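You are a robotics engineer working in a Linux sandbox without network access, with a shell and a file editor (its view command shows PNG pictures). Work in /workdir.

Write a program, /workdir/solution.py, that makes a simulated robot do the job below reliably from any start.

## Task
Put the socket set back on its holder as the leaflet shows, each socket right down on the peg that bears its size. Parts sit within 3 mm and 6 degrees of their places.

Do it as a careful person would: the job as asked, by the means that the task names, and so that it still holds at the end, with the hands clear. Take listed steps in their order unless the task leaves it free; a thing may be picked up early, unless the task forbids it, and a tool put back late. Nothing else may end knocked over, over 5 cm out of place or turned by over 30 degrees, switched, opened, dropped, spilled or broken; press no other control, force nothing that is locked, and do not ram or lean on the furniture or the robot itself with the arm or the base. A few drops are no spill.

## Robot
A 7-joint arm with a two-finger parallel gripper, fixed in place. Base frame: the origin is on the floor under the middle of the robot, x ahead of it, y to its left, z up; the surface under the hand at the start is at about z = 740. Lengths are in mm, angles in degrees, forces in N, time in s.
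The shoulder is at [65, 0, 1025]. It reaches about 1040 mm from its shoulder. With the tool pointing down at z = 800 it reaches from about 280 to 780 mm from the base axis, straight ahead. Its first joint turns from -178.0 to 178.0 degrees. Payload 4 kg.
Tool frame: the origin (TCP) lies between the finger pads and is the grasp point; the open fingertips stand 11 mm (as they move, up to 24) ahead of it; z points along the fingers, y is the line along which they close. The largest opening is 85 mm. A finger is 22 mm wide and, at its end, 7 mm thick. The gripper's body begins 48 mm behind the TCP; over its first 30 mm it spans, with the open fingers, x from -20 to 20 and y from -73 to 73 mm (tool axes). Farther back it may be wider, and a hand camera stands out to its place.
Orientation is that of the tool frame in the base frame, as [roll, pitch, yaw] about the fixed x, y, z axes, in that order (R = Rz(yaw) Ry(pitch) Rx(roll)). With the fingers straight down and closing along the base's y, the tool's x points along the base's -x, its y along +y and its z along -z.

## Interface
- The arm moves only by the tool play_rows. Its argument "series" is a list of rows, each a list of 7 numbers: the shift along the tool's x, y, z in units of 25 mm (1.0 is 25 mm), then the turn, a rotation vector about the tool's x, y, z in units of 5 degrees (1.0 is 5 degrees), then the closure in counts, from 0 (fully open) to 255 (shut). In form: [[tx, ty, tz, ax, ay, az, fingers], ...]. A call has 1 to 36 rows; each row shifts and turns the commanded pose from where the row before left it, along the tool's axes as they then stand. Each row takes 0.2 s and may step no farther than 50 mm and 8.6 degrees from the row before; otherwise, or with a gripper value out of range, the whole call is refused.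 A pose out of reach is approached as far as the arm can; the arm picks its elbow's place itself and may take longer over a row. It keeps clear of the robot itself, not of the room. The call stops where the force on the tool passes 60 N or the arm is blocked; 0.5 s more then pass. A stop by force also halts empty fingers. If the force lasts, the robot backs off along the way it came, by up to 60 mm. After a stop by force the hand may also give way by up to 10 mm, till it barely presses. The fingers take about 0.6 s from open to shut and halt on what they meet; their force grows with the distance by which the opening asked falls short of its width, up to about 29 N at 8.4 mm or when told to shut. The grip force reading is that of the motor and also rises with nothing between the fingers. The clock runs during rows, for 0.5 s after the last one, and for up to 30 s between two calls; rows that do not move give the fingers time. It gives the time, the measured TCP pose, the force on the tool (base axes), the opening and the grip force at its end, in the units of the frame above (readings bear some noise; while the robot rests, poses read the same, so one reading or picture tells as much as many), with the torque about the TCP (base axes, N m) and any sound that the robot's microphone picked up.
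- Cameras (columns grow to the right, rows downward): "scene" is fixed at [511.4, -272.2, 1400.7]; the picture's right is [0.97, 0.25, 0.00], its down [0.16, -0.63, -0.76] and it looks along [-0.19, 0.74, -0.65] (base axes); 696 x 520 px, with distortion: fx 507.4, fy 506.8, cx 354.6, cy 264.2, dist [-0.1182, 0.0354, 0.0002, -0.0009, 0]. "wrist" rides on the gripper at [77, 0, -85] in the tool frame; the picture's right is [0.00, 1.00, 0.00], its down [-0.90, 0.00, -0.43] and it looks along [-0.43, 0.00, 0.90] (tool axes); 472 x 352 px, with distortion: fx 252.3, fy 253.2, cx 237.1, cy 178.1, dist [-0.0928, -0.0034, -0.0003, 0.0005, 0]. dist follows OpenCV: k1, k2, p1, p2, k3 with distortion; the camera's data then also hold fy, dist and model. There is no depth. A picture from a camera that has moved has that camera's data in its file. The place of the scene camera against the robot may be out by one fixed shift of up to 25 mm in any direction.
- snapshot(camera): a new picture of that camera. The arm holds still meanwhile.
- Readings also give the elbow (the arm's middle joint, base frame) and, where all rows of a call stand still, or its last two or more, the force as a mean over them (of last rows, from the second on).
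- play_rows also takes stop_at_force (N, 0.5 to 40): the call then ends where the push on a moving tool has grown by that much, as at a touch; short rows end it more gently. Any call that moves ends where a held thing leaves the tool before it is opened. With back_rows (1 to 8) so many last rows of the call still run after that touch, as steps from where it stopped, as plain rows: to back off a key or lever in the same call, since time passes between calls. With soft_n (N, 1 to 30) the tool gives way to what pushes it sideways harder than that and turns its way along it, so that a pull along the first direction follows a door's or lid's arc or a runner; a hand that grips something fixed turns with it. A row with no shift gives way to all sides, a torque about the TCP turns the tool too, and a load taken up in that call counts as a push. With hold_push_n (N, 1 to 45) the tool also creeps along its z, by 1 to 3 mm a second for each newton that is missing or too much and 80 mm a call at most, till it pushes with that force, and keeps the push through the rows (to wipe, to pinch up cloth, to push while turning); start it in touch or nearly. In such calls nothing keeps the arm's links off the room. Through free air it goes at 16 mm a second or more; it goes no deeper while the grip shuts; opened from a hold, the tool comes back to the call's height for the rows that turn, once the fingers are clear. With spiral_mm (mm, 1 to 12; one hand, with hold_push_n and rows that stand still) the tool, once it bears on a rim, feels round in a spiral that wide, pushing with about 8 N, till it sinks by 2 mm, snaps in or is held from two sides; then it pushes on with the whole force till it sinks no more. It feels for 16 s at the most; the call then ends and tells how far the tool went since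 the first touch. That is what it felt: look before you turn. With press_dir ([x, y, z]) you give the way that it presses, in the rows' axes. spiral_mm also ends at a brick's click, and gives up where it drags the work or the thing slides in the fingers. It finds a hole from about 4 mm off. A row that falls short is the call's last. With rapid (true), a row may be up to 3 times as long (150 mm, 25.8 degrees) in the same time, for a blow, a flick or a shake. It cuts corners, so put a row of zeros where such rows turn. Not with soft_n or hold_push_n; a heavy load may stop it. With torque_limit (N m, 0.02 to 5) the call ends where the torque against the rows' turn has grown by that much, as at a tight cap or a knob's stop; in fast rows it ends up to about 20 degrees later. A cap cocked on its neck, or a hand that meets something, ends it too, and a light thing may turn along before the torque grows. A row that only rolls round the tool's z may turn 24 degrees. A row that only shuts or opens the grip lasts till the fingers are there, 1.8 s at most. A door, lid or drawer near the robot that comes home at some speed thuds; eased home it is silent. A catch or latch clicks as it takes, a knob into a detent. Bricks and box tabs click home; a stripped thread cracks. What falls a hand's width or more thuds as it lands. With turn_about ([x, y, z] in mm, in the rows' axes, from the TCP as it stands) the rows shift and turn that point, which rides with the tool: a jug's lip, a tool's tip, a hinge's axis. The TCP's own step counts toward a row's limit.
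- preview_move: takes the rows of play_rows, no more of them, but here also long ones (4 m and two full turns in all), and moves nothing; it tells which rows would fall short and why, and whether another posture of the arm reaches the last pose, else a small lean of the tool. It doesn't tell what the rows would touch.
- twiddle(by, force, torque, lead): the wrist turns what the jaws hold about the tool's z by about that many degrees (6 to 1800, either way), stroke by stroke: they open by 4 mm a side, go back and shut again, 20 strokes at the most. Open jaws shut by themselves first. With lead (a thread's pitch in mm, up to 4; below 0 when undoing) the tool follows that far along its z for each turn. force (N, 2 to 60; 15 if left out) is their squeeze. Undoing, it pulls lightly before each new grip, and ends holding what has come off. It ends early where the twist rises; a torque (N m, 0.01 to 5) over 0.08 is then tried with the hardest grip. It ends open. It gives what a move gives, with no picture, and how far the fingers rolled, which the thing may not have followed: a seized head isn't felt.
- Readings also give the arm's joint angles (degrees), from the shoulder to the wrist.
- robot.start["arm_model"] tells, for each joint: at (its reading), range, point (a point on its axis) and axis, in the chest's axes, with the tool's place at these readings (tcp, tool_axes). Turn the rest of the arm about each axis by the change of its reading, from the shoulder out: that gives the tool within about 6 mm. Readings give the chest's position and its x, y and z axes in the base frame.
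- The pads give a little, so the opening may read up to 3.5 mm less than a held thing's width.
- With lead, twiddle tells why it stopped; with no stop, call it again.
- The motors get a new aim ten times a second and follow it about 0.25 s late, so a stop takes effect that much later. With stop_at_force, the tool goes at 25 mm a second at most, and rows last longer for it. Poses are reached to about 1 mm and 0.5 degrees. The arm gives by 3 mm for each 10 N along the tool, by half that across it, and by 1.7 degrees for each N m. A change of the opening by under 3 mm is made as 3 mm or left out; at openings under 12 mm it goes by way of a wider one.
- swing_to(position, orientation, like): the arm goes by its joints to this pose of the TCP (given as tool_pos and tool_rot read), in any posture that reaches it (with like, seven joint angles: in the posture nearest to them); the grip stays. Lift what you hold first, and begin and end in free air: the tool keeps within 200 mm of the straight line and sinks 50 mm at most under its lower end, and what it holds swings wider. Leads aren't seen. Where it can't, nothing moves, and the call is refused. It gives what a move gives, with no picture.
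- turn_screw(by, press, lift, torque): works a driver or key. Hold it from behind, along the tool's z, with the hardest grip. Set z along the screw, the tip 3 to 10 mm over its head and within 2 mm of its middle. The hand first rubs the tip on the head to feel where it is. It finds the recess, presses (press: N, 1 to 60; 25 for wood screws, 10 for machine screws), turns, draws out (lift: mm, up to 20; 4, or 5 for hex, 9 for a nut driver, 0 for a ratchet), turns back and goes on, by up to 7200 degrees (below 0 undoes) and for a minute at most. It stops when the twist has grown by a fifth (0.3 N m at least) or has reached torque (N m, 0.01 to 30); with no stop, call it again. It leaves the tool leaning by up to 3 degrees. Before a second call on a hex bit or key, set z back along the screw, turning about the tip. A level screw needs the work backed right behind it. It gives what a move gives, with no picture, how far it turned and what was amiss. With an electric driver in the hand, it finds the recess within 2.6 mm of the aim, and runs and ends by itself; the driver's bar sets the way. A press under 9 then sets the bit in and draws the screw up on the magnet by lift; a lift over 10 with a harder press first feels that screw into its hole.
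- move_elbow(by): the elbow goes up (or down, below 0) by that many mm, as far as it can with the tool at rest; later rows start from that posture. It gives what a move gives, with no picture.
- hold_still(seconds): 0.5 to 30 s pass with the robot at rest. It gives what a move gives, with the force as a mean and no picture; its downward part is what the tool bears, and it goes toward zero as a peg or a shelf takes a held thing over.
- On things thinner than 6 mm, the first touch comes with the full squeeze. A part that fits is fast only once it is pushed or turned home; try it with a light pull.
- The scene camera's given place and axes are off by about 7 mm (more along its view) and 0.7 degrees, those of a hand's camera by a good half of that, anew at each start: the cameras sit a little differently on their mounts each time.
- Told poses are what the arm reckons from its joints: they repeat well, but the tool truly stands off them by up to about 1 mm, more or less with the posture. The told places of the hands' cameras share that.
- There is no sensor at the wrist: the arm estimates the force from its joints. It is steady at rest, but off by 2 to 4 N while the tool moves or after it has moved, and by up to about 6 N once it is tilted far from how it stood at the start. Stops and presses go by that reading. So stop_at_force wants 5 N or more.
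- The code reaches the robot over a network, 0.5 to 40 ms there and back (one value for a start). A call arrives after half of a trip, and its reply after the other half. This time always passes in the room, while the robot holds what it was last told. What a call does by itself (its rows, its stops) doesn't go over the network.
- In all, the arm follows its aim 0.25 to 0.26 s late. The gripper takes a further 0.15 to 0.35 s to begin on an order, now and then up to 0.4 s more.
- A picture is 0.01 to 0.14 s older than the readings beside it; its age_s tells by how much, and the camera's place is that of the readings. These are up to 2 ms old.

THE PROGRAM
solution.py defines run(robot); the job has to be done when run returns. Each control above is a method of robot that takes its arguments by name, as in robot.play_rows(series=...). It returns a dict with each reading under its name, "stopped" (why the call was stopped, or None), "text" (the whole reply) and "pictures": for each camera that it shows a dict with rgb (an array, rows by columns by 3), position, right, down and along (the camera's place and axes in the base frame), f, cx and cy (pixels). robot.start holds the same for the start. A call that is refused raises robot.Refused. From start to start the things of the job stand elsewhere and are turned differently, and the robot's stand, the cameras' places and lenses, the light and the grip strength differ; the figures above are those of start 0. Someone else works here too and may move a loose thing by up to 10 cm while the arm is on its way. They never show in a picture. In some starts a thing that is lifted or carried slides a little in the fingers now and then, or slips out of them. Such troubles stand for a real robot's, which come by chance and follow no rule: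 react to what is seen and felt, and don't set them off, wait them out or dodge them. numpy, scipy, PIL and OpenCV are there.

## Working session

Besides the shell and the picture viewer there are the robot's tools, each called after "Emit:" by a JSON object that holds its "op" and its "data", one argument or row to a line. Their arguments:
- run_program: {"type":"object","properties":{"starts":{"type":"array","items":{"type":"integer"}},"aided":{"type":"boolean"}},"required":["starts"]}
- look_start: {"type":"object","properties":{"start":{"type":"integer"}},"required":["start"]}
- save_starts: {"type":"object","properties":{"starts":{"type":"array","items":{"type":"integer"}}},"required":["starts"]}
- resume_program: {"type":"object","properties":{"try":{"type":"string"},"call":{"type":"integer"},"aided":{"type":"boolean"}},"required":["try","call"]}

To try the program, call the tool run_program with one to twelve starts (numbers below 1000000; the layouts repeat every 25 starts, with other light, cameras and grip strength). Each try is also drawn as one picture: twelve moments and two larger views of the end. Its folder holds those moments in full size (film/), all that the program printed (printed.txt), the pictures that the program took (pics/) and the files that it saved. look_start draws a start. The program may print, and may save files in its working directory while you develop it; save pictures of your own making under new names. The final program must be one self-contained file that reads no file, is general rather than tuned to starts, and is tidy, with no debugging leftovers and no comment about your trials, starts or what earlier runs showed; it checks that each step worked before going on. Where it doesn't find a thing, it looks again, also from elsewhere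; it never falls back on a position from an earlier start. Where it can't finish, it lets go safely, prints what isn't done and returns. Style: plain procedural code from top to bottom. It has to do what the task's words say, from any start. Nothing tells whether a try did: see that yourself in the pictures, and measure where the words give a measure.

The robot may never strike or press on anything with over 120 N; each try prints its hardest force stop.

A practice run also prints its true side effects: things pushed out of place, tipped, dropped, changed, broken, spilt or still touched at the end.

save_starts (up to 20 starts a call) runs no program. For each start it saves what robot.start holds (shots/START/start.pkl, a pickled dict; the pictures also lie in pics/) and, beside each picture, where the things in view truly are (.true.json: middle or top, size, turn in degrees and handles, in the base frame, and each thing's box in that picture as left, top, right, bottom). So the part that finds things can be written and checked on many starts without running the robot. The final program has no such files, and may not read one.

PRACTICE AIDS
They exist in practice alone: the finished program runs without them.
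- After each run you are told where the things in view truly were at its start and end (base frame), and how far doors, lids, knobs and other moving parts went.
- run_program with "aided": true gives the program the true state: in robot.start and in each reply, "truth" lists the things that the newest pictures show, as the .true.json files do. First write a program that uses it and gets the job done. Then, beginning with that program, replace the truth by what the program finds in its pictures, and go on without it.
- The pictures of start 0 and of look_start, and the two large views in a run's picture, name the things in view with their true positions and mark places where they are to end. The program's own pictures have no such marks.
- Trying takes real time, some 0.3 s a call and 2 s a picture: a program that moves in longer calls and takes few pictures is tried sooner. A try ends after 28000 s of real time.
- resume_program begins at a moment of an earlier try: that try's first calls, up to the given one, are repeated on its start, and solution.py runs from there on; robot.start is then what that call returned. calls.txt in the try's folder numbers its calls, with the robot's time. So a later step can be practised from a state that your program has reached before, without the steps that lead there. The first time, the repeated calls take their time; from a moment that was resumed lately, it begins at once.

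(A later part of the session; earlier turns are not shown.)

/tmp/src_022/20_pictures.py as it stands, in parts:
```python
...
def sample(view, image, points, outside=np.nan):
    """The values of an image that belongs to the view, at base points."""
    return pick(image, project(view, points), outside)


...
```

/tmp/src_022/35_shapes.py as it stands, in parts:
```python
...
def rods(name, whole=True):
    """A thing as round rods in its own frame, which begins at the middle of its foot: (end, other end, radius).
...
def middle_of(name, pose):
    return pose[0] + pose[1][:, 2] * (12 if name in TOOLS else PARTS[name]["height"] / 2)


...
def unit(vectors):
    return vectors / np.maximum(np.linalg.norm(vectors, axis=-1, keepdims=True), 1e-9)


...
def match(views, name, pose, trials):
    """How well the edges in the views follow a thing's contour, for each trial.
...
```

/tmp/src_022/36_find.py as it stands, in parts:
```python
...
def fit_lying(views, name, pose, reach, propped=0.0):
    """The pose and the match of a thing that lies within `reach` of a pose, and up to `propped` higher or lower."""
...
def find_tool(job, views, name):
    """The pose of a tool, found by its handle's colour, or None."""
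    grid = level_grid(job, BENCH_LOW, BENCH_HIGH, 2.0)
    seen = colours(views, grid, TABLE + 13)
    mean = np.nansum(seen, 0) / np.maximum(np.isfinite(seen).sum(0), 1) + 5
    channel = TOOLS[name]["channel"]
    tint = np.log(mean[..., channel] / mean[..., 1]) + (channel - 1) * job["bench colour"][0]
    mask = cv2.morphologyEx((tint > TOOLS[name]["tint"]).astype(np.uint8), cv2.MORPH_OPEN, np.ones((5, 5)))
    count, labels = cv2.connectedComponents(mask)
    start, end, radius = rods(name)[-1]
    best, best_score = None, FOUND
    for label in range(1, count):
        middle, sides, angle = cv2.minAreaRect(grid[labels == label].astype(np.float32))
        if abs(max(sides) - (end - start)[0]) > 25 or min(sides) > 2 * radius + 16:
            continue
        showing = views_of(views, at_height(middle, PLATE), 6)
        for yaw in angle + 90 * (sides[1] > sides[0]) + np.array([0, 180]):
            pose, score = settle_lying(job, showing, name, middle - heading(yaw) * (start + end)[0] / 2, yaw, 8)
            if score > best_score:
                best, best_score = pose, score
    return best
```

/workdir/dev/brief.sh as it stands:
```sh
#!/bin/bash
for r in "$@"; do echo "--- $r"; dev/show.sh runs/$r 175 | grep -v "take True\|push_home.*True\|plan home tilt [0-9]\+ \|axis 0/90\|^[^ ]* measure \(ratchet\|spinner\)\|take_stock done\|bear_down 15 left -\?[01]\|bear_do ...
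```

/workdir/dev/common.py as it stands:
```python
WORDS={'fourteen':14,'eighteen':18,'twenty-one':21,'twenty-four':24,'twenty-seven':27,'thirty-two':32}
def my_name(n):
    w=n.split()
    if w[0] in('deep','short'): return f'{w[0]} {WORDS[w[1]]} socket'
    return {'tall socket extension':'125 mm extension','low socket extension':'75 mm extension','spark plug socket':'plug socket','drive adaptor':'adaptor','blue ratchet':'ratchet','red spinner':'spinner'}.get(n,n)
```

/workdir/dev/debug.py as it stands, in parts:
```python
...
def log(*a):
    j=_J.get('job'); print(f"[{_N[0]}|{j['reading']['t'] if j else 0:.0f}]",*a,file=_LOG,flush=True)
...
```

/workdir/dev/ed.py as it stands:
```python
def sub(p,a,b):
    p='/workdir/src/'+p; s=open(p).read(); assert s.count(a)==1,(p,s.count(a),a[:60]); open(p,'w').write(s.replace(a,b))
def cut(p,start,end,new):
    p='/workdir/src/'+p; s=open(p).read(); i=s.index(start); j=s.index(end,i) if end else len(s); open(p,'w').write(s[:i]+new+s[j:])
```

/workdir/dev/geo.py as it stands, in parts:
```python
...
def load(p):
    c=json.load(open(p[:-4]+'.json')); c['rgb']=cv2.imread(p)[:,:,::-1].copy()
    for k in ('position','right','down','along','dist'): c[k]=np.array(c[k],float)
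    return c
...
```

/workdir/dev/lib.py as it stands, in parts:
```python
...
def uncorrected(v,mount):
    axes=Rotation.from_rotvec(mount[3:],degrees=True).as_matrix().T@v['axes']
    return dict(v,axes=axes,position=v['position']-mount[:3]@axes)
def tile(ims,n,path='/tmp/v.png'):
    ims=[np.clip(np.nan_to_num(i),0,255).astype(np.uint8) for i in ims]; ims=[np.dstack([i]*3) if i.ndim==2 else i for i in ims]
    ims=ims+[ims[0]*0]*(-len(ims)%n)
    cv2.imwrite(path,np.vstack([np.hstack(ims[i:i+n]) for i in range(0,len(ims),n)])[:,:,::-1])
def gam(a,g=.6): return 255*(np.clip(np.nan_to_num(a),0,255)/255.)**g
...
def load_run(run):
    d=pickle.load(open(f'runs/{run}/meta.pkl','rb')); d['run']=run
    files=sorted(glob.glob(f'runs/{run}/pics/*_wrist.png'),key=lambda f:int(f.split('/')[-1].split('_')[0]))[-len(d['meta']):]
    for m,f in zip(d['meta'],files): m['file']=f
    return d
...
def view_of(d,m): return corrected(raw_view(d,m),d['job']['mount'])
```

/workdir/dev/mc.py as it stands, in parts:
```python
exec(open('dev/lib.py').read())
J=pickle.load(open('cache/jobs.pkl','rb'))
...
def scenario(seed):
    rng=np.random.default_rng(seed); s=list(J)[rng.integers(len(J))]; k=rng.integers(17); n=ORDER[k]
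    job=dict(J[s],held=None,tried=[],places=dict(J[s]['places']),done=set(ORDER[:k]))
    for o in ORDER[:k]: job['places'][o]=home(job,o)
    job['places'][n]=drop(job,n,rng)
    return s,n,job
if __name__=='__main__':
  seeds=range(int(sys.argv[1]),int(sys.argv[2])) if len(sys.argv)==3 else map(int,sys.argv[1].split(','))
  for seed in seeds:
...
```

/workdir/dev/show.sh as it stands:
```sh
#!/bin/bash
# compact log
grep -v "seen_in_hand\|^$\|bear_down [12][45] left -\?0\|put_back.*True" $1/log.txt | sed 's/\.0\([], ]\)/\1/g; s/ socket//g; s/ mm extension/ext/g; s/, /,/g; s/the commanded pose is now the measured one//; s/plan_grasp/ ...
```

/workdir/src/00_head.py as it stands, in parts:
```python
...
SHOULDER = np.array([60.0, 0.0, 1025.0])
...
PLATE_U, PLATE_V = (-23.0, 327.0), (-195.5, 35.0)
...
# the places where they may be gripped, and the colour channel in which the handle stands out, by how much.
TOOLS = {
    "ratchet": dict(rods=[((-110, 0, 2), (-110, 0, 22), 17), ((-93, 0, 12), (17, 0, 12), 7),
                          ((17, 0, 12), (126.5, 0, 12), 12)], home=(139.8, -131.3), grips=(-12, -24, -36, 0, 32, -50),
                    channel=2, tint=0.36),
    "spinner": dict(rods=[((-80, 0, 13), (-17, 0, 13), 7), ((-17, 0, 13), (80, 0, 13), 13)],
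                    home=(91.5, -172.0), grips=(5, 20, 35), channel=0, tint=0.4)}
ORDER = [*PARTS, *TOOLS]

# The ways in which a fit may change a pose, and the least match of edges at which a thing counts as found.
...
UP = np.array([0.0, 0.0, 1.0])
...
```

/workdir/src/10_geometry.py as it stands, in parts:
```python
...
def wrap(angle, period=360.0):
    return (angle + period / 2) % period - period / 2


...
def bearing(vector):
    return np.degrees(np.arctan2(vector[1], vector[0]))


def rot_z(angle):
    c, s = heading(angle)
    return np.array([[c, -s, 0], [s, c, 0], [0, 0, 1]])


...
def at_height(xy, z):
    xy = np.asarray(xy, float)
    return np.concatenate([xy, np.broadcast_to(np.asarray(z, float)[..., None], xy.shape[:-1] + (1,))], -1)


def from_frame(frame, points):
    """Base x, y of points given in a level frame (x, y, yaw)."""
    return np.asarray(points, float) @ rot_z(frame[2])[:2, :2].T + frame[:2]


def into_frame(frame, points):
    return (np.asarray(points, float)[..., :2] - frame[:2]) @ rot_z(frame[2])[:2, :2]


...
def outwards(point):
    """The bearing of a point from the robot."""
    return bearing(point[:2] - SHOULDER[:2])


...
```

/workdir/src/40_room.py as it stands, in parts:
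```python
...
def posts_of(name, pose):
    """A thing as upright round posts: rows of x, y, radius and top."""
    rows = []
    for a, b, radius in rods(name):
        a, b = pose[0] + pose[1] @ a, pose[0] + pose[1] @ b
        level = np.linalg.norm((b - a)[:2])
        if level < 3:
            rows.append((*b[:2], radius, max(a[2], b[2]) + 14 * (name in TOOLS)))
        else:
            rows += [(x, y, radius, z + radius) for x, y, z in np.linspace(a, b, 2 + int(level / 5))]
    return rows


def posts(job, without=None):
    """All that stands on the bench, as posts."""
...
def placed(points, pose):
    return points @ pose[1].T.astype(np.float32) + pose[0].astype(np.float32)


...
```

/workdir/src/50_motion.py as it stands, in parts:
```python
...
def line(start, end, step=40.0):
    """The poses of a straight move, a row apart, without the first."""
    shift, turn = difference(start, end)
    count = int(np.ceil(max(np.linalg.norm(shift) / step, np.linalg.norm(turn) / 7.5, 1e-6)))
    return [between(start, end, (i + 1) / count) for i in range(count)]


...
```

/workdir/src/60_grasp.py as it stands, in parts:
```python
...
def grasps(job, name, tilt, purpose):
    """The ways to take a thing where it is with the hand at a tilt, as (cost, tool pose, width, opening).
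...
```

Emit:
{"op": "run_program", "data": {
  "starts": [1,6,7,8],
  "aided": true
}}

```text
start 1: the program ran to its end; ended at 1992 s after 1440 calls; force stops 0; side effects: none; picture: runs/024_start1/film.png
truly, at the start (base frame, mm): deep fourteen socket middle [523.0, 298.0, 773.0], turned 144.0 degrees; short fourteen socket middle [603.0, 340.0, 759.0], turned -113.0 degrees; deep eighteen socket middle [96.0, 591.0, 773.0], turned -126.0 degrees; short eighteen socket middle [501.0, 351.0, 759.0], turned 87.0 degrees; deep twenty-one socket middle [535.0, 389.0, 773.0], turned 137.0 degrees; short twenty-one socket middle [456.0, 286.0, 759.0], turned -176.0 degrees; deep twenty-four socket middle [113.0, 666.0, 773.0], turned 153.0 degrees; short twenty-four socket middle [217.0, 722.0, 759.0], turned -18.0 degrees; deep twenty-seven socket middle [283.0, 685.0, 773.0], turned -82.0 degrees; short twenty-seven socket middle [378.0, 143.0, 759.0], turned 40.0 degrees; deep thirty-two socket middle [308.0, 195.0, 773.0], turned -65.0 degrees; short thirty-two socket middle [-24.0, 644.0, 759.0], turned 18.0 degrees; tall socket extension middle [180.0, 589.0, 803.0], turned -81.0 degrees; low socket extension middle [483.0, 121.0, 778.0], turned 151.0 degrees; spark plug socket middle [173.0, 786.0, 772.0], turned -16.0 degrees; drive adaptor middle [68.0, 485.0, 760.0], turned -71.0 degrees
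truly, at the end (base frame, mm): deep fourteen socket middle [327.0, 579.0, 785.0], turned -44.0 degrees; short fourteen socket middle [280.0, 532.0, 771.0], turned 46.0 degrees; deep eighteen socket middle [353.0, 553.0, 785.0], turned -45.0 degrees; short eighteen socket middle [306.0, 506.0, 771.0], turned -135.0 degrees; deep twenty-one socket middle [381.0, 524.0, 785.0], turned -134.0 degrees; short twenty-one socket middle [334.0, 477.0, 771.0], turned 135.0 degrees; deep twenty-four socket middle [413.0, 493.0, 785.0], turned -135.0 degrees; short twenty-four socket middle [366.0, 446.0, 771.0], turned 47.0 degrees; deep twenty-seven socket middle [447.0, 458.0, 785.0], turned -43.0 degrees; short twenty-seven socket middle [400.0, 412.0, 771.0], turned -45.0 degrees; deep thirty-two socket middle [485.0, 420.0, 785.0], turned -45.0 degrees; short thirty-two socket middle [438.0, 374.0, 771.0], turned 45.0 degrees; tall socket extension middle [276.0, 629.0, 815.0], turned -45.0 degrees; low socket extension middle [302.0, 603.0, 790.0], turned -135.0 degrees; spark plug socket middle [229.0, 583.0, 784.0], turned 42.0 degrees; drive adaptor middle [255.0, 557.0, 772.0], turned 134.0 degrees
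The socket set is back on its holder.

start 6: the program ran to its end; ended at 1447 s after 1130 calls; force stops 0; side effects: none; picture: runs/024_start6/film.png
truly, at the start (base frame, mm): deep fourteen socket middle [540.0, 167.0, 773.0], turned 172.0 degrees; short fourteen socket middle [655.0, 360.0, 759.0], turned -45.0 degrees; deep eighteen socket middle [117.0, 502.0, 773.0], turned -142.0 degrees; short eighteen socket middle [555.0, 307.0, 759.0], turned 161.0 degrees; deep twenty-one socket middle [601.0, 388.0, 773.0], turned 96.0 degrees; short twenty-one socket middle [309.0, 241.0, 759.0], turned 69.0 degrees; deep twenty-four socket middle [141.0, 456.0, 773.0], turned -48.0 degrees; short twenty-four socket middle [310.0, 685.0, 759.0], turned -34.0 degrees; deep twenty-seven socket middle [257.0, 652.0, 773.0], turned 34.0 degrees; short twenty-seven socket middle [603.0, 270.0, 759.0], turned -111.0 degrees; deep thirty-two socket middle [419.0, 191.0, 773.0], turned -154.0 degrees; short thirty-two socket middle [-35.0, 619.0, 759.0], turned 50.0 degrees; tall socket extension middle [162.0, 611.0, 803.0], turned -82.0 degrees; low socket extension middle [757.0, 314.0, 778.0], turned 137.0 degrees; spark plug socket middle [198.0, 707.0, 772.0], turned -37.0 degrees; drive adaptor middle [128.0, 770.0, 760.0], turned 162.0 degrees
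truly, at the end (base frame, mm): deep fourteen socket middle [397.0, 579.0, 785.0], turned -43.0 degrees; short fourteen socket middle [351.0, 532.0, 771.0], turned 135.0 degrees; deep eighteen socket middle [423.0, 553.0, 785.0], turned -136.0 degrees; short eighteen socket middle [377.0, 506.0, 771.0], turned -134.0 degrees; deep twenty-one socket middle [452.0, 524.0, 785.0], turned -137.0 degrees; short twenty-one socket middle [405.0, 477.0, 771.0], turned -46.0 degrees; deep twenty-four socket middle [484.0, 493.0, 785.0], turned 136.0 degrees; short twenty-four socket middle [437.0, 446.0, 771.0], turned -43.0 degrees; deep twenty-seven socket middle [518.0, 458.0, 785.0], turned -44.0 degrees; short twenty-seven socket middle [471.0, 412.0, 771.0], turned -133.0 degrees; deep thirty-two socket middle [556.0, 420.0, 785.0], turned 135.0 degrees; short thirty-two socket middle [509.0, 374.0, 771.0], turned 46.0 degrees; tall socket extension middle [347.0, 629.0, 815.0], turned 42.0 degrees; low socket extension middle [373.0, 603.0, 790.0], turned 136.0 degrees; spark plug socket middle [300.0, 583.0, 784.0], turned -44.0 degrees; drive adaptor middle [326.0, 557.0, 772.0], turned 134.0 degrees
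The socket set is back on its holder.

start 7: the program ran to its end; ended at 1479 s after 1147 calls; force stops 0; side effects: none; picture: runs/024_start7/film.png
truly, at the start (base frame, mm): deep fourteen socket middle [705.0, 276.0, 773.0], turned -50.0 degrees; short fourteen socket middle [586.0, 336.0, 759.0], turned 54.0 degrees; deep eighteen socket middle [94.0, 627.0, 773.0], turned 102.0 degrees; short eighteen socket middle [535.0, 305.0, 759.0], turned -107.0 degrees; deep twenty-one socket middle [674.0, 340.0, 773.0], turned 147.0 degrees; short twenty-one socket middle [515.0, 242.0, 759.0], turned -176.0 degrees; deep twenty-four socket middle [128.0, 713.0, 773.0], turned 130.0 degrees; short twenty-four socket middle [316.0, 802.0, 759.0], turned 54.0 degrees; deep twenty-seven socket middle [246.0, 612.0, 773.0], turned 174.0 degrees; short twenty-seven socket middle [597.0, 202.0, 759.0], turned 173.0 degrees; deep thirty-two socket middle [489.0, 147.0, 773.0], turned -10.0 degrees; short thirty-two socket middle [7.0, 574.0, 759.0], turned -167.0 degrees; tall socket extension middle [145.0, 502.0, 803.0], turned -107.0 degrees; low socket extension middle [412.0, 235.0, 778.0], turned 0.0 degrees; spark plug socket middle [144.0, 580.0, 772.0], turned 123.0 degrees; drive adaptor middle [61.0, 735.0, 760.0], turned -61.0 degrees
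truly, at the end (base frame, mm): deep fourteen socket middle [397.0, 579.0, 785.0], turned 135.0 degrees; short fourteen socket middle [351.0, 532.0, 771.0], turned -134.0 degrees; deep eighteen socket middle [424.0, 553.0, 785.0], turned 135.0 degrees; short eighteen socket middle [377.0, 506.0, 771.0], turned 134.0 degrees; deep twenty-one socket middle [452.0, 524.0, 785.0], turned -45.0 degrees; short twenty-one socket middle [405.0, 477.0, 771.0], turned 135.0 degrees; deep twenty-four socket middle [484.0, 493.0, 785.0], turned -134.0 degrees; short twenty-four socket middle [437.0, 446.0, 771.0], turned 136.0 degrees; deep twenty-seven socket middle [518.0, 458.0, 785.0], turned -132.0 degrees; short twenty-seven socket middle [471.0, 411.0, 771.0], turned 136.0 degrees; deep thirty-two socket middle [556.0, 420.0, 785.0], turned -43.0 degrees; short thirty-two socket middle [509.0, 374.0, 771.0], turned 135.0 degrees; tall socket extension middle [346.0, 630.0, 815.0], turned 135.0 degrees; low socket extension middle [373.0, 603.0, 790.0], turned 48.0 degrees; spark plug socket middle [300.0, 583.0, 784.0], turned -46.0 degrees; drive adaptor middle [326.0, 557.0, 772.0], turned 135.0 degrees
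The socket set is back on its holder.

start 8: the program ran to its end; ended at 1855 s after 1343 calls; force stops 0; side effects: none; picture: runs/024_start8/film.png
truly, at the start (base frame, mm): deep fourteen socket middle [589.0, 355.0, 773.0], turned 120.0 degrees; short fourteen socket middle [537.0, 280.0, 759.0], turned -5.0 degrees; deep eighteen socket middle [117.0, 479.0, 773.0], turned 3.0 degrees; short eighteen socket middle [453.0, 276.0, 759.0], turned -99.0 degrees; deep twenty-one socket middle [529.0, 388.0, 773.0], turned -144.0 degrees; short twenty-one socket middle [368.0, 236.0, 759.0], turned 148.0 degrees; deep twenty-four socket middle [125.0, 682.0, 773.0], turned -123.0 degrees; short twenty-four socket middle [239.0, 726.0, 759.0], turned 76.0 degrees; deep twenty-seven socket middle [175.0, 592.0, 773.0], turned -40.0 degrees; short twenty-seven socket middle [483.0, 182.0, 759.0], turned -152.0 degrees; deep thirty-two socket middle [364.0, 151.0, 773.0], turned 47.0 degrees; short thirty-two socket middle [36.0, 587.0, 759.0], turned -105.0 degrees; tall socket extension middle [103.0, 555.0, 803.0], turned -88.0 degrees; low socket extension middle [559.0, 200.0, 778.0], turned 82.0 degrees; spark plug socket middle [60.0, 708.0, 772.0], turned 150.0 degrees; drive adaptor middle [228.0, 650.0, 760.0], turned -50.0 degrees
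truly, at the end (base frame, mm): deep fourteen socket middle [327.0, 579.0, 785.0], turned -45.0 degrees; short fourteen socket middle [280.0, 532.0, 771.0], turned 135.0 degrees; deep eighteen socket middle [353.0, 552.0, 785.0], turned 46.0 degrees; short eighteen socket middle [306.0, 506.0, 771.0], turned 135.0 degrees; deep twenty-one socket middle [381.0, 524.0, 785.0], turned -44.0 degrees; short twenty-one socket middle [335.0, 477.0, 771.0], turned 138.0 degrees; deep twenty-four socket middle [413.0, 492.0, 785.0], turned 134.0 degrees; short twenty-four socket middle [366.0, 446.0, 771.0], turned 135.0 degrees; deep twenty-seven socket middle [447.0, 458.0, 785.0], turned 136.0 degrees; short twenty-seven socket middle [401.0, 411.0, 771.0], turned -133.0 degrees; deep thirty-two socket middle [485.0, 420.0, 785.0], turned -45.0 degrees; short thirty-two socket middle [438.0, 374.0, 771.0], turned -133.0 degrees; tall socket extension middle [276.0, 629.0, 815.0], turned -44.0 degrees; low socket extension middle [302.0, 603.0, 790.0], turned 135.0 degrees; spark plug socket middle [229.0, 583.0, 784.0], turned -132.0 degrees; drive adaptor middle [255.0, 556.0, 772.0], turned -47.0 degrees
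The socket set is back on its holder.
```

```bash
cd /workdir && dev/brief.sh 024_start1 024_start6 024_start7 024_start8
```

```text
--- 024_start1
[2|10] swing SWING True like [26,-1,0,102,0,55,0] q [8,-1,-17,101,-1,55,1]
[63|107] survey True holder [274.18,631.26,-44.85] mount [3.02,0.21,-0.99,0.19,0.15,-0.18] missing []
[207|303] let_go TWIST q [51,60,-40,54,34,76,45]
[266|369] let_go TWIST q [53,54,-21,59,18,70,63]
[316|428] let_go TWIST q [50,52,-19,61,16,69,45]
[370|492] let_go TWIST q [46,51,-19,64,16,67,41]
[510|669]   CALL play_rows 3 stopped in row 3: the held thing left the tool;  [-0.5,0.8,-0.9] at [484,422,842] open 25.2 []
[545|720] let_go TWIST q [90,53,39,72,-34,66,-56]
[599|787] let_go TWIST q [48,46,-33,86,15,39,34]
[656|857] let_go TWIST q [49,53,-37,74,32,63,31]
[698|903]   CALL play_rows 36 stopped in row 4: the held thing left the tool;  [1.1,-0.1,-1.1] at [485,348,822] open 0 []
[698|905] haul HAUL FAILED goal [64,47,-0,78,-0,55,-79] q [39,45,-1,82,1,52,70]
[799|1052] let_go TWIST q [46,51,-34,77,29,61,20]
[836|1094]   CALL play_rows 27 stopped in row 5: the held thing left the tool;  [-0.6,-1.1,-0.1] at [435,302,823] open 0 []
[836|1096] haul HAUL FAILED goal [60,46,-0,82,-0,53,38] q [37,38,-3,97,2,44,-60]
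[897|1186]   FIND short 21 [472,330,755] axis 60/0 true ([472,328,755],149,90)
[924|1246] measure short 21 4 views [473,329,755] axis 62/0 err [-0.5,-0.5,0] yaw -3 tilt 90
[930|1254] plan stand NONE
[930|1254] plan lie tilt 0 q [89,0,43,-67] width 38 open 52 gap 4.5
[944|1290] let_go TWIST q [17,54,-30,73,28,60,42]
[944|1290] set_down lie q [17,54,-30,73,28,60,42]
[972|1344] measure short 21 4 views [555,311,755] axis -175/-0 err [-0.4,-1,0] yaw -3 tilt 90
[977|1350] plan stand tilt -28 q [105,71,17,76] width 30 open 42 gap 4.3
[985|1375] swing SWING True like [42,47,6,107,59,4,76] q [32,39,-7,106,48,17,92]
[986|1376] swing SWING True like [37,48,6,109,59,-4,67] q [24,38,-14,108,40,13,90]
[987|1377] swing SWING True like [33,49,5,111,58,-12,57] q [16,39,-20,110,34,9,87]
[988|1378] swing SWING True like [29,51,4,113,57,-21,48] q [7,41,-27,112,28,4,83]
[989|1381] swing SWING True like [25,52,3,115,57,-29,38] q [-1,44,-34,115,31,-1,71]
[990|1385] swing SWING True like [20,53,2,118,56,-37,29] q [14,41,-6,118,72,-26,12]
[1002|1398] set_down stand q [5,54,-3,124,55,-59,-0]
[1042|1450] let_go TWIST q [72,45,21,82,-18,56,-54]
[1099|1523] let_go TWIST q [34,43,-28,92,18,42,31]
[1151|1589] let_go TWIST q [73,44,33,89,-24,51,-40]
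[1285|1782] let_go TWIST q [22,46,-34,89,27,50,26]
[1308|1808] measure_lying ratchet off home [52.3,-82.9] z 740 yaw 1.3
[1340|1855] measure_lying ratchet off home [-0.2,1.4] z 752 yaw 0.4
[1354|1876] measure_lying spinner off home [-13.1,-96.1] z 740 yaw 179.3
[1378|1914] let_go TWIST q [99,44,47,101,-39,53,-80]
[1389|1935] measure_lying spinner off home [-2.1,-1.4] z 752 yaw -0.5
[1421|1976] measure_lying spinner off home [2.2,-0.4] z 752 yaw -0.5
[1438|1992] check_holder not done []
--- 024_start6
[62|107] survey True holder [346.96,630.24,-45.02] mount [0.2,1.8,-3.69,-0.06,-0.2,0.01] missing []
[149|236] let_go TWIST q [61,65,-24,27,22,90,56]
[203|298] let_go TWIST q [50,62,-32,43,28,80,64]
[311|420] let_go TWIST q [46,58,-19,48,16,75,52]
[371|493] let_go TWIST q [64,59,42,52,-35,79,-62]
[430|570] let_go TWIST q [52,56,18,51,-15,75,-67]
[488|643] let_go TWIST q [46,56,17,52,-15,74,-70]
[651|834] let_go TWIST q [44,58,-41,66,36,69,45]
[689|875]   CALL play_rows 23 stopped in row 15: the held thing left the tool;  [-0.5,-0.2,-0.2] at [428,416,823] open 0 []
[689|879] haul HAUL FAILED goal [58,51,0,70,-0,60,-73] q [51,46,5,80,-4,54,-50]
[783|1008] let_go TWIST q [44,50,-23,74,16,56,38]
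[839|1084] let_go TWIST q [69,51,30,72,-25,63,-45]
[956|1227] bear_down 15 left 2.3 xy [0.5,0.3] tilt 5 held
[1011|1294] let_go TWIST q [22,50,-28,77,21,55,37]
[1035|1322] measure_lying ratchet off home [42.2,-93.4] z 740 yaw -3.2
[1067|1367] measure_lying ratchet off home [-1.6,0.8] z 752 yaw 0.5
[1081|1387] measure_lying spinner off home [9.4,-136.7] z 740 yaw -2.4
[1113|1432] measure_lying spinner off home [1,1.5] z 752 yaw 1.3
[1130|1447] check_holder not done []
--- 024_start7
[59|97] survey True holder [346.09,630.5,-44.99] mount [2.1,0.39,6.06,0.1,0.11,0.03] missing []
[141|212] let_go TWIST q [71,64,26,27,-23,92,-67]
[198|283] let_go TWIST q [52,61,-26,43,22,79,66]
[309|410] let_go TWIST q [46,58,-19,48,16,76,59]
[366|480] let_go TWIST q [37,58,-28,52,20,72,62]
[534|684] let_go TWIST q [87,56,38,67,-23,64,-68]
[590|753] let_go TWIST q [83,56,37,59,-31,74,-58]
[647|826] let_go TWIST q [44,57,-39,66,35,68,45]
[702|890] let_go TWIST q [73,52,31,71,-27,64,-55]
[801|1016] swing SWING True like [82,78,0,43,50,55,-76] q [88,65,2,54,46,59,-76]
[802|1017] swing SWING True like [77,76,0,47,39,55,-58] q [79,55,-14,62,47,69,-64]
[803|1018] swing SWING True like [72,74,0,52,29,55,-39] q [72,50,-21,70,42,72,-53]
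[804|1020] swing SWING True like [68,72,0,57,18,55,-20] q [66,48,-22,80,33,65,-42]
[805|1021] swing SWING True like [63,70,0,61,7,55,-2] q [61,45,-24,87,23,61,-28]
[806|1023] swing SWING True like [58,68,0,66,-4,55,17] q [66,39,-6,94,-2,55,3]
[807|1025] swing SWING True like [53,66,0,71,-15,55,35] q [49,41,-23,100,0,50,10]
[808|1027] swing SWING True like [48,64,0,75,-25,55,54] q [46,39,-16,105,-18,46,38]
[809|1028] swing SWING True like [43,62,0,80,-36,55,72] q [34,41,-24,107,-22,42,54]
[810|1030] swing SWING True like [38,60,0,85,-47,56,91] q [28,43,-22,108,-36,41,80]
[811|1032] swing SWING True like [33,58,0,89,-58,56,110] q [25,46,-15,107,-52,44,106]
[918|1154]   CALL play_rows 36 stopped in row 17: the held thing left the tool;  [-0.1,-1.1,0.8] at [191,442,828] open 7.3 []
[918|1159] haul HAUL FAILED goal [38,47,-0,78,-5,52,55] q [60,36,-21,104,21,41,-22]
[1020|1316] let_go TWIST q [47,47,18,78,-20,55,66]
[1043|1341] measure_lying ratchet off home [12.9,-104.9] z 740 yaw -3.3
[1062|1369] bear_down 8 left 5.4 xy [0.4,-0.3] tilt -0 held
[1082|1390] measure_lying ratchet off home [-0.6,1.5] z 752 yaw 0.2
[1096|1411] measure_lying spinner off home [81.1,-119.5] z 740 yaw -178.9
[1119|1448] bear_down 8 left 1.2 xy [-0.8,0.4] tilt 0 held
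[1121|1450] let_go TWIST q [36,49,-46,92,41,57,40]
[1130|1464] measure_lying spinner off home [0.9,-2.1] z 752 yaw -1.5
[1147|1479] check_holder not done []
--- 024_start8
[64|116] survey True holder [275.82,630.06,-45.05] mount [-0.07,0.27,0.92,-0.22,0.36,-0.02] missing []
[189|284]   CALL play_rows 28 stopped in row 28: the held thing left the tool;  [1.1,0.4,1.4] at [328,578,850] open 0 []
[189|290] haul HAUL FAILED goal [65,54,0,56,-0,69,62] q [57,56,-20,56,17,70,53]
[246|372]   FIND deep 14 [329,557,763] axis 42/0 true ([328,557,763],-48,90)
[267|410] measure deep 14 4 views [329,557,763] axis -138/0 err [-1,0,0] yaw 0 tilt 90
[274|420] plan stand tilt 62 q [121,-41,-63,-1] width 22 open 32 gap 3.0
[283|443] swing SWING True like [76,60,-1,115,-39,-50,-6] q [74,48,-4,117,-47,-44,5]
[284|444] swing SWING True like [70,60,-1,108,-38,-37,-12] q [75,44,7,110,-49,-24,-2]
[285|446] swing SWING True like [65,61,-1,102,-37,-25,-18] q [77,44,18,103,-52,-4,-8]
[286|449] swing SWING True like [59,61,-1,95,-36,-12,-25] q [68,44,15,96,-20,8,-45]
[287|450] swing SWING True like [53,61,-0,89,-35,1,-31] q [59,45,10,88,-24,19,-46]
[288|451] swing SWING True like [47,61,-0,82,-34,13,-37] q [49,47,4,80,-22,29,-51]
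[289|452] swing SWING True like [41,61,-0,76,-33,26,-43] q [41,49,-1,74,-21,38,-56]
[301|465] set_down stand q [17,61,-2,49,-26,78,-69]
[342|522] let_go TWIST q [55,56,-27,55,23,73,58]
[447|643] let_go TWIST q [49,52,-21,61,18,69,66]
[498|703] let_go TWIST q [65,50,23,66,-19,68,-65]
[557|782] let_go TWIST q [70,53,43,68,-36,71,-57]
[618|868] let_go TWIST q [56,49,23,68,-19,66,-62]
[651|907] plan home tilt -35 q [33,43,87,62] width 23 open 37 gap 4.6
[735|1014] let_go TWIST q [62,52,-25,64,21,68,10]
[788|1075] let_go TWIST q [51,52,-33,74,29,62,33]
[843|1144] let_go TWIST q [81,48,33,79,-28,61,-59]
[949|1277] let_go TWIST q [35,43,-27,92,16,42,32]
[1070|1422]   CALL play_rows 1 stopped in row 1: the held thing left the tool;  [0.7,-1,2.3] at [440,373,814] open 27.9 []
[1082|1439] measure_lying ratchet off home [27.6,-93.4] z 740 yaw 3.1
[1116|1492] measure_lying ratchet off home [-1.2,1.4] z 752 yaw 0.1
[1130|1514] measure_lying spinner off home [-25.9,-119.4] z 740 yaw -172.1
[1142|1532]   CALL play_rows 36 stopped in row 5: the held thing left the tool;  [1.6,-0.2,-0.7] at [118,385,815] open 0 ['heard: thud']
[1142|1534] haul HAUL FAILED goal [70,38,0,100,-0,42,-115] q [82,31,0,116,-0,33,52]
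[1210|1650]   FIND spinner [104,367,752] axis 138/0 true None
[1277|1752]   FIND spinner [187,315,752] axis 138/0 true None
[1288|1774] measure_lying spinner off home [69.1,-113.4] z 740 yaw -176.6
[1316|1825] let_go TWIST q [41,46,-47,98,41,54,30]
[1325|1839] measure_lying spinner off home [-0.4,-0.8] z 752 yaw -1.2
[1342|1855] check_holder not done []
```

```bash
cd /workdir && rm -f /tmp/v.png; python - <<'E'
exec(open('dev/lib.py').read())
d=load_run('024_start1'); H=d['job']['holder']
ms=[m for m in d['meta'] if 1410<=m['call']<=1421]; vs=[view_of(d,m) for m in ms]
def strip(v,u0,u1,v0,z,half=20,k=7):
    U,V=np.meshgrid(np.arange(u0,u1,1/k),v0-np.arange(-half,half,1/k)); im=gam(sample(v,v['pixels'],at_height(from_frame(H,np.dstack([U,V])),z),0)).astype(np.uint8).copy()
    for t in range(int(u0),int(u1),10): p=int((t-u0)*k); cv2.line(im,(p,0),(p,10),(255,0,0),1); cv2.putText(im,str(t),(p+2,20),0,.35,(255,255,255),1)
    c=into_frame(H,v['position']); cv2.putText(im,f"cam {c[0]:.0f},{c[1]:.0f},{v['position'][2]:.0f}",(12,270),0,.5,(0,0,0),1)
    return im
tile([strip(v,0,180,-172,765) for v in vs[-3:]],1)
E
```

```text
(no output)
```

View /tmp/v.png

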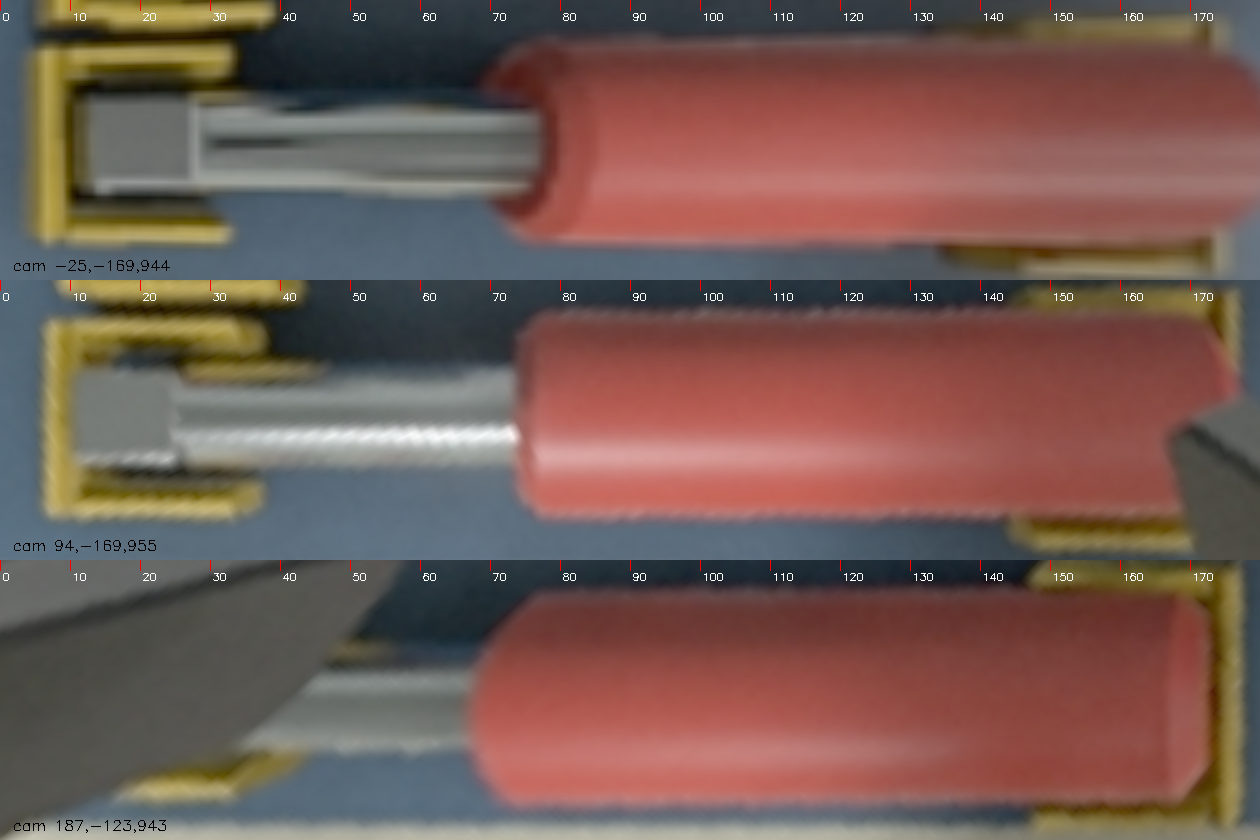

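```bash
cd /workdir && grep -h -A3 "measure spinner" runs/024_*/log.txt | grep "take " | cut -c1-50; cat > /tmp/t.py <<'E'
exec(open('dev/lib.py').read())
import re
cases={'ratchet':[],'spinner':[]}
for run in ['024_start1','024_start6','024_start7','024_start8','022_start0','022_start4','022_start6']:
    d=load_run(run); job=d['job']; job['bench colour']
    for l in open(f'runs/{run}/log.txt'):
        m=re.match(r'\[(\d+)\|.*measure_lying (\w+) off home \[(.*), (.*)\] z (.*) yaw (.*)',l)
        if m and len(cases[m[2]])<22:
            c=int(m[1]); n=m[2]; vs=[view_of(d,x) for x in [x for x in d['meta'] if x['call']<=c][-3:]]
            H=job['holder']; hm={'022':dict(ratchet=(139.2,-131.3),spinner=(90.5,-173)),'024':dict(ratchet=(139.8,-131.3),spinner=(91.5,-172))}[run[:3]][n]
            pose=at_height(from_frame(H,np.array(hm)+[float(m[3]),float(m[4])]),float(m[5])),rot_z(H[2]+float(m[6]))
            cases[n].append((vs,pose,H))
pickle.dump(cases,open('/tmp/tools.pkl','wb'))
E
python /tmp/t.py; cat > /tmp/t2.py <<'E'
exec(open('dev/lib.py').read())
cases=pickle.load(open('/tmp/tools.pkl','rb')); n=sys.argv[1]
def shape(p):
    if n=='spinner': 
        h=p['R']; return [((p['t'],0,h),(p['a'],0,h),p['r']),((p['a'],0,h),(p['b'],0,h),p['R']),((p['b'],0,h),(80,0,h),p['R2'])]
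    h=p['R']; return [((p['c'],0,p['z0']),(p['c'],0,p['z1']),p['H']),((p['c']+p['H'],0,h),(p['a'],0,h),p['r']),((p['a'],0,h),(p['b'],0,h),p['R']),((p['b'],0,h),(126.5,0,h),p['R2'])]
P=dict(t=-80,a=-15,b=75,r=6.8,R=14,R2=10.5) if n=='spinner' else dict(c=-110,z0=2,z1=22,H=17,a=18,b=122,r=7,R=12,R2=9)
def ev(p,show=False):
    TOOLS[n]['rods']=shape(p) if p else TOOLS[n]['rods']; rods.cache_clear(); out=[]
    for vs,pose,H in cases[n]:
        q,s=fit_lying(vs,n,pose,3); out.append(s)
        if show and q[0][2]>745: print((into_frame(H,q[0])-TOOLS[n]['home']).round(1),round(wrap(bearing(q[1][:,0])-H[2]),1),round(s,2),end='; ')
    return np.mean(out)
print('old',ev(None,True)); best=ev(P)
for step in (1,.5):
  for k in P:
    for sg in (1,-1):
        while True:
            Q=dict(P); Q[k]+=sg*step; s=ev(Q)
            if s>best+1e-3: best,P=s,Q
            else: break
print(P,ev(P,True))
E
export OMP_NUM_THREADS=1; python /tmp/t2.py spinner > /tmp/a.txt & python /tmp/t2.py ratchet; wait; cat /tmp/a.txt
```

```text
[1365|1895] take True opening 26.8 q [77.0, 37.0, 
[1400|1952] take True opening 26.8 q [68.0, 41.0, 
[1092|1407] take True opening 26.9 q [66.0, 35.0, 
[1107|1431] take True opening 26.9 q [58.0, 35.0, 
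[1141|1532] take True opening 26.8 q [81.0, 36.0, 
[1303|1806] take True opening 26.8 q [69.0, 34.0, 
[-0.2  1.4] 0.4 0.72; [-1.5  0.9] 0.5 0.71; [-0.5  1.5] 0.2 0.75; [-1.3  1.5] 0.0 0.78; [-1.3  1. ] 0.1 0.74; [-1.2  0.8] 0.7 0.73; [-1.6  0.8] -0.2 0.72; old 0.8138749572707309
[-0.8  0.5] 0.3 0.94; [-2.3 -0.4] 0.5 1.03; [-1.4  0.2] 0.2 1.06; [-3.   0.2] -0.1 0.9; [-2.6 -0.3] 0.1 1.08; [-2.6 -0.5] 0.5 0.88; [-2.6 -0.4] -0.2 1.08; {'c': -108.5, 'z0': -1, 'z1': 19.0, 'H': 16.5, 'a': 20.0, 'b': 123, 'r': 5.5, 'R': 13, 'R2': 8} 0.9381411462722143
[-2.1 -1.5] -0.6 0.76; [ 2.2 -0.5] -0.7 0.78; [0.9 1.6] 1.4 0.81; [ 1.  -2.1] -1.4 0.83; [-0.4 -0.8] -1.1 0.76; [1.3 0.9] 1.0 0.83; [-0.2  0.6] 1.1 0.81; [ 0.8 -1.6] -1.6 0.85; [-1.1  0.8] 1.6 0.73; old 0.8706457075433941
[-1.2 -0.1] 0.1 0.92; [0.8 0.7] 0.3 0.9; [0.5 0.3] 0.1 1.0; [ 0.1 -0.3] -0.0 0.98; [-0.   0.6] -0.3 0.97; [ 1.1 -0.5] -0.1 0.96; [-1.3 -0.6] -0.0 0.99; [-0.1  0.5] 0.1 0.92; [-0.6 -0.2] 0.6 0.95; {'t': -79, 'a': -16.5, 'b': 76, 'r': 7.3, 'R': 14.5, 'R2': 9.0} 0.9648485233070128
```

```bash
cd /workdir && cat > /tmp/t3.py <<'E'
src=open('/tmp/t2.py').read().split("print('old'")[0]; exec(src)
if n=='ratchet':
  for P in (dict(c=-110,z0=2,z1=22,H=17,a=18,b=122,r=7,R=13,R2=8.5),dict(c=-110,z0=1,z1=20,H=17,a=18.5,b=121.5,r=7,R=13,R2=8.5),dict(c=-110,z0=0,z1=19,H=16.5,a=18.5,b=121.5,r=6.5,R=13,R2=8)): print(P,ev(P,True))
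else:
  for P in (dict(t=-80,a=-16.5,b=75,r=7,R=14,R2=9.5),dict(t=-79.5,a=-16.5,b=75.5,r=7,R=14.3,R2=9)): print(P,ev(P,True))
E
python /tmp/t3.py ratchet; python /tmp/t3.py spinner
```

```text
[0.3 1.1] -0.1 0.85; [-1.3  0.4] -0.0 0.89; [-0.2  0.9] -0.3 0.91; [-1.1  0.8] -0.4 0.83; [-1.4  0.4] -0.5 0.94; [-1.3  0.2] -0.0 0.85; [-1.9  0.3] -0.7 0.91; {'c': -110, 'z0': 2, 'z1': 22, 'H': 17, 'a': 18, 'b': 122, 'r': 7, 'R': 13, 'R2': 8.5} 0.8486847579530857
[0.5 1.1] -0.2 0.89; [-1.3  0.2] 0.0 0.91; [-0.1  0.8] -0.2 0.95; [-1.   0.8] -0.5 0.85; [-1.2  0.5] -0.5 0.97; [-1.2  0.4] -0.1 0.85; [-1.3  0.1] -0.6 0.94; {'c': -110, 'z0': 1, 'z1': 20, 'H': 17, 'a': 18.5, 'b': 121.5, 'r': 7, 'R': 13, 'R2': 8.5} 0.8851916293893338
[0.5 1. ] -0.1 0.93; [-1.   0.4] 0.0 0.97; [-0.1  0.9] -0.3 1.01; [-0.9  0.8] -0.4 0.91; [-1.1  0.4] -0.5 1.03; [-1.2  0.2] -0.0 0.89; [-1.   0.1] -0.6 1.02; {'c': -110, 'z0': 0, 'z1': 19, 'H': 16.5, 'a': 18.5, 'b': 121.5, 'r': 6.5, 'R': 13, 'R2': 8} 0.9326963999735212
[-1.  -0.4] -0.3 0.87; [1.4 0.4] 0.1 0.86; [ 0.8 -0.2] -0.1 0.83; [1. 0.] 0.4 0.85; [ 0.2 -0.1] -0.6 0.84; [1.4 0. ] 0.2 0.86; [-0.2 -0.3] 0.3 0.85; [0.6 0.3] 0.2 0.79; [-0.1 -0.7] 0.2 0.8; {'t': -80, 'a': -16.5, 'b': 75, 'r': 7, 'R': 14, 'R2': 9.5} 0.9374479276945096
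[-1. -0.] 0.1 0.92; [1.1 0.5] 0.2 0.89; [0.5 0.2] 0.1 0.92; [ 1.1 -0.3] 0.1 0.95; [0.1 0.4] -0.3 0.91; [ 1.1 -0.3] 0.0 0.91; [-0.7 -0.6] 0.0 0.93; [0.3 0.3] 0.2 0.88; [-0.4 -0.2] 0.5 0.92; {'t': -79.5, 'a': -16.5, 'b': 75.5, 'r': 7, 'R': 14.3, 'R2': 9} 0.9696997621652891
```

```bash
cd /workdir && python - <<'E'
exec(open('dev/ed.py').read())
cut('00_head.py','TOOLS = {','ORDER =','''TOOLS = {
    "ratchet": dict(rods=[((-110, 0, 0), (-110, 0, 19), 16.5), ((-93.5, 0, 13), (18.5, 0, 13), 6.7),
                          ((18.5, 0, 13), (121.5, 0, 13), 13), ((121.5, 0, 13), (126.5, 0, 13), 8)],
                    home=(139.6, -131.3), grips=(-12, -24, -36, 0, 33, -50), channel=2, tint=0.36),
    "spinner": dict(rods=[((-79.5, 0, 14.3), (-16.5, 0, 14.3), 7), ((-16.5, 0, 14.3), (75.5, 0, 14.3), 14.3),
                          ((75.5, 0, 14.3), (80, 0, 14.3), 9)],
                    home=(91.3, -172.0), grips=(5, 20, 35), channel=0, tint=0.4)}
''')
sub('36_find.py','start, end, radius = rods(name)[-1]','start, end, radius = rods(name)[-2]')
sub('40_room.py','+ 14 * (name in TOOLS)','+ 17 * (name in TOOLS)')
sub('35_shapes.py','(12 if name in TOOLS','(13 if name in TOOLS')
E
cat > dev/mc2.py <<'E'
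import sys; A=sys.argv[:]; sys.argv=sys.argv[:1]
exec(open('dev/mc.py').read().split("if __name__")[0])
def any_grasp(job,n):
    for tilt in (0,10,-10,20,-20,28,-28,35,-35,42,55,62):
        g=grasps(job,n,tilt,'lie')
        if g: return tilt,g[0]
def draw(job,n,half=75,k=2):
    m=into_frame(job['holder'],middle_of(n,job['places'][n])); im=np.full((2*half*k,2*half*k,3),230,np.uint8)
    P=lambda p:(int((p[0]-m[0]+half)*k),int((half-(p[1]-m[1]))*k))
    cv2.rectangle(im,P((PLATE_U[0],PLATE_V[0])),P((PLATE_U[1],PLATE_V[1])),(150,180,220),-1)
    f=job['leaflet'][0]; cv2.line(im,*[P(into_frame(job['holder'],from_frame(f,[s*210,0]))) for s in (-1,1)],(200,0,200),2)
    for x,y,r,t in sorted(posts(job,n).tolist(),key=lambda r:r[3]): c=int(np.clip(255-(t-755)*3,0,255)); cv2.circle(im,P(into_frame(job['holder'],np.array([x,y]))),int(r*k),(c,c,0) if t<770 else (c,c,c),-1)
    pose=job['places'][n]
    for a,b,r in rods(n):
        A_,B=placed(a,pose),placed(b,pose); s=unit(np.cross(UP,B-A_))*r
        cv2.fillConvexPoly(im,np.array([P(into_frame(job['holder'],q)) for q in (A_+s,B+s,B-s,A_-s)]),(220,40,40))
    return im
if __name__=='__main__':
  seeds=range(int(A[1]),int(A[2])) if len(A)==3 else map(int,A[1].split(','))
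  for seed in seeds:
    s,n,job=scenario(seed); p=job['places'][n]
    if p is None: continue
    g=any_grasp(job,n); m=middle_of(n,p)
    print(seed,'OK' if g else 'NONE',n,into_frame(job['holder'],m).round(),f"z{m[2]:.0f} r{np.linalg.norm(m[:2]-SHOULDER[:2]):.0f} b{outwards(m):.0f}",g and (g[0],round(g[1][0]),g[1][2]),flush=True)
E
export OMP_NUM_THREADS=1 OPENBLAS_NUM_THREADS=1; (timeout 400 python dev/mc2.py 0 400 > /tmp/mc0.txt 2>&1 &) ; timeout 400 python dev/mc2.py 400 800 > /tmp/mc1.txt 2>&1; sleep 5; cat /tmp/mc?.txt | wc -l;  cat /tmp/mc?.txt | grep -c NONE
cat > /tmp/d.py <<'E'
import sys; sys.argv=sys.argv[:1]
exec(open('dev/mc2.py').read().split("if __name__=='__main__':\n  seeds=range(int(A")[0])
ims=[]
for l in open('/tmp/mc0.txt').readlines()+open('/tmp/mc1.txt').readlines():
    if 'NONE' in l and len(ims)<35:
        seed=int(l.split()[0]); s,n,job=scenario(seed); im=draw(job,n,50,2); cv2.putText(im,f"{seed} {n[:8]} {' '.join(l.split()[-3:-1])}",(2,12),0,.4,(0,0,255),1); im[0]=im[:,0]=0; ims.append(im)
tile(ims,7)
E
rm -f /tmp/v.png; python /tmp/d.py
```

```text
800
43
```

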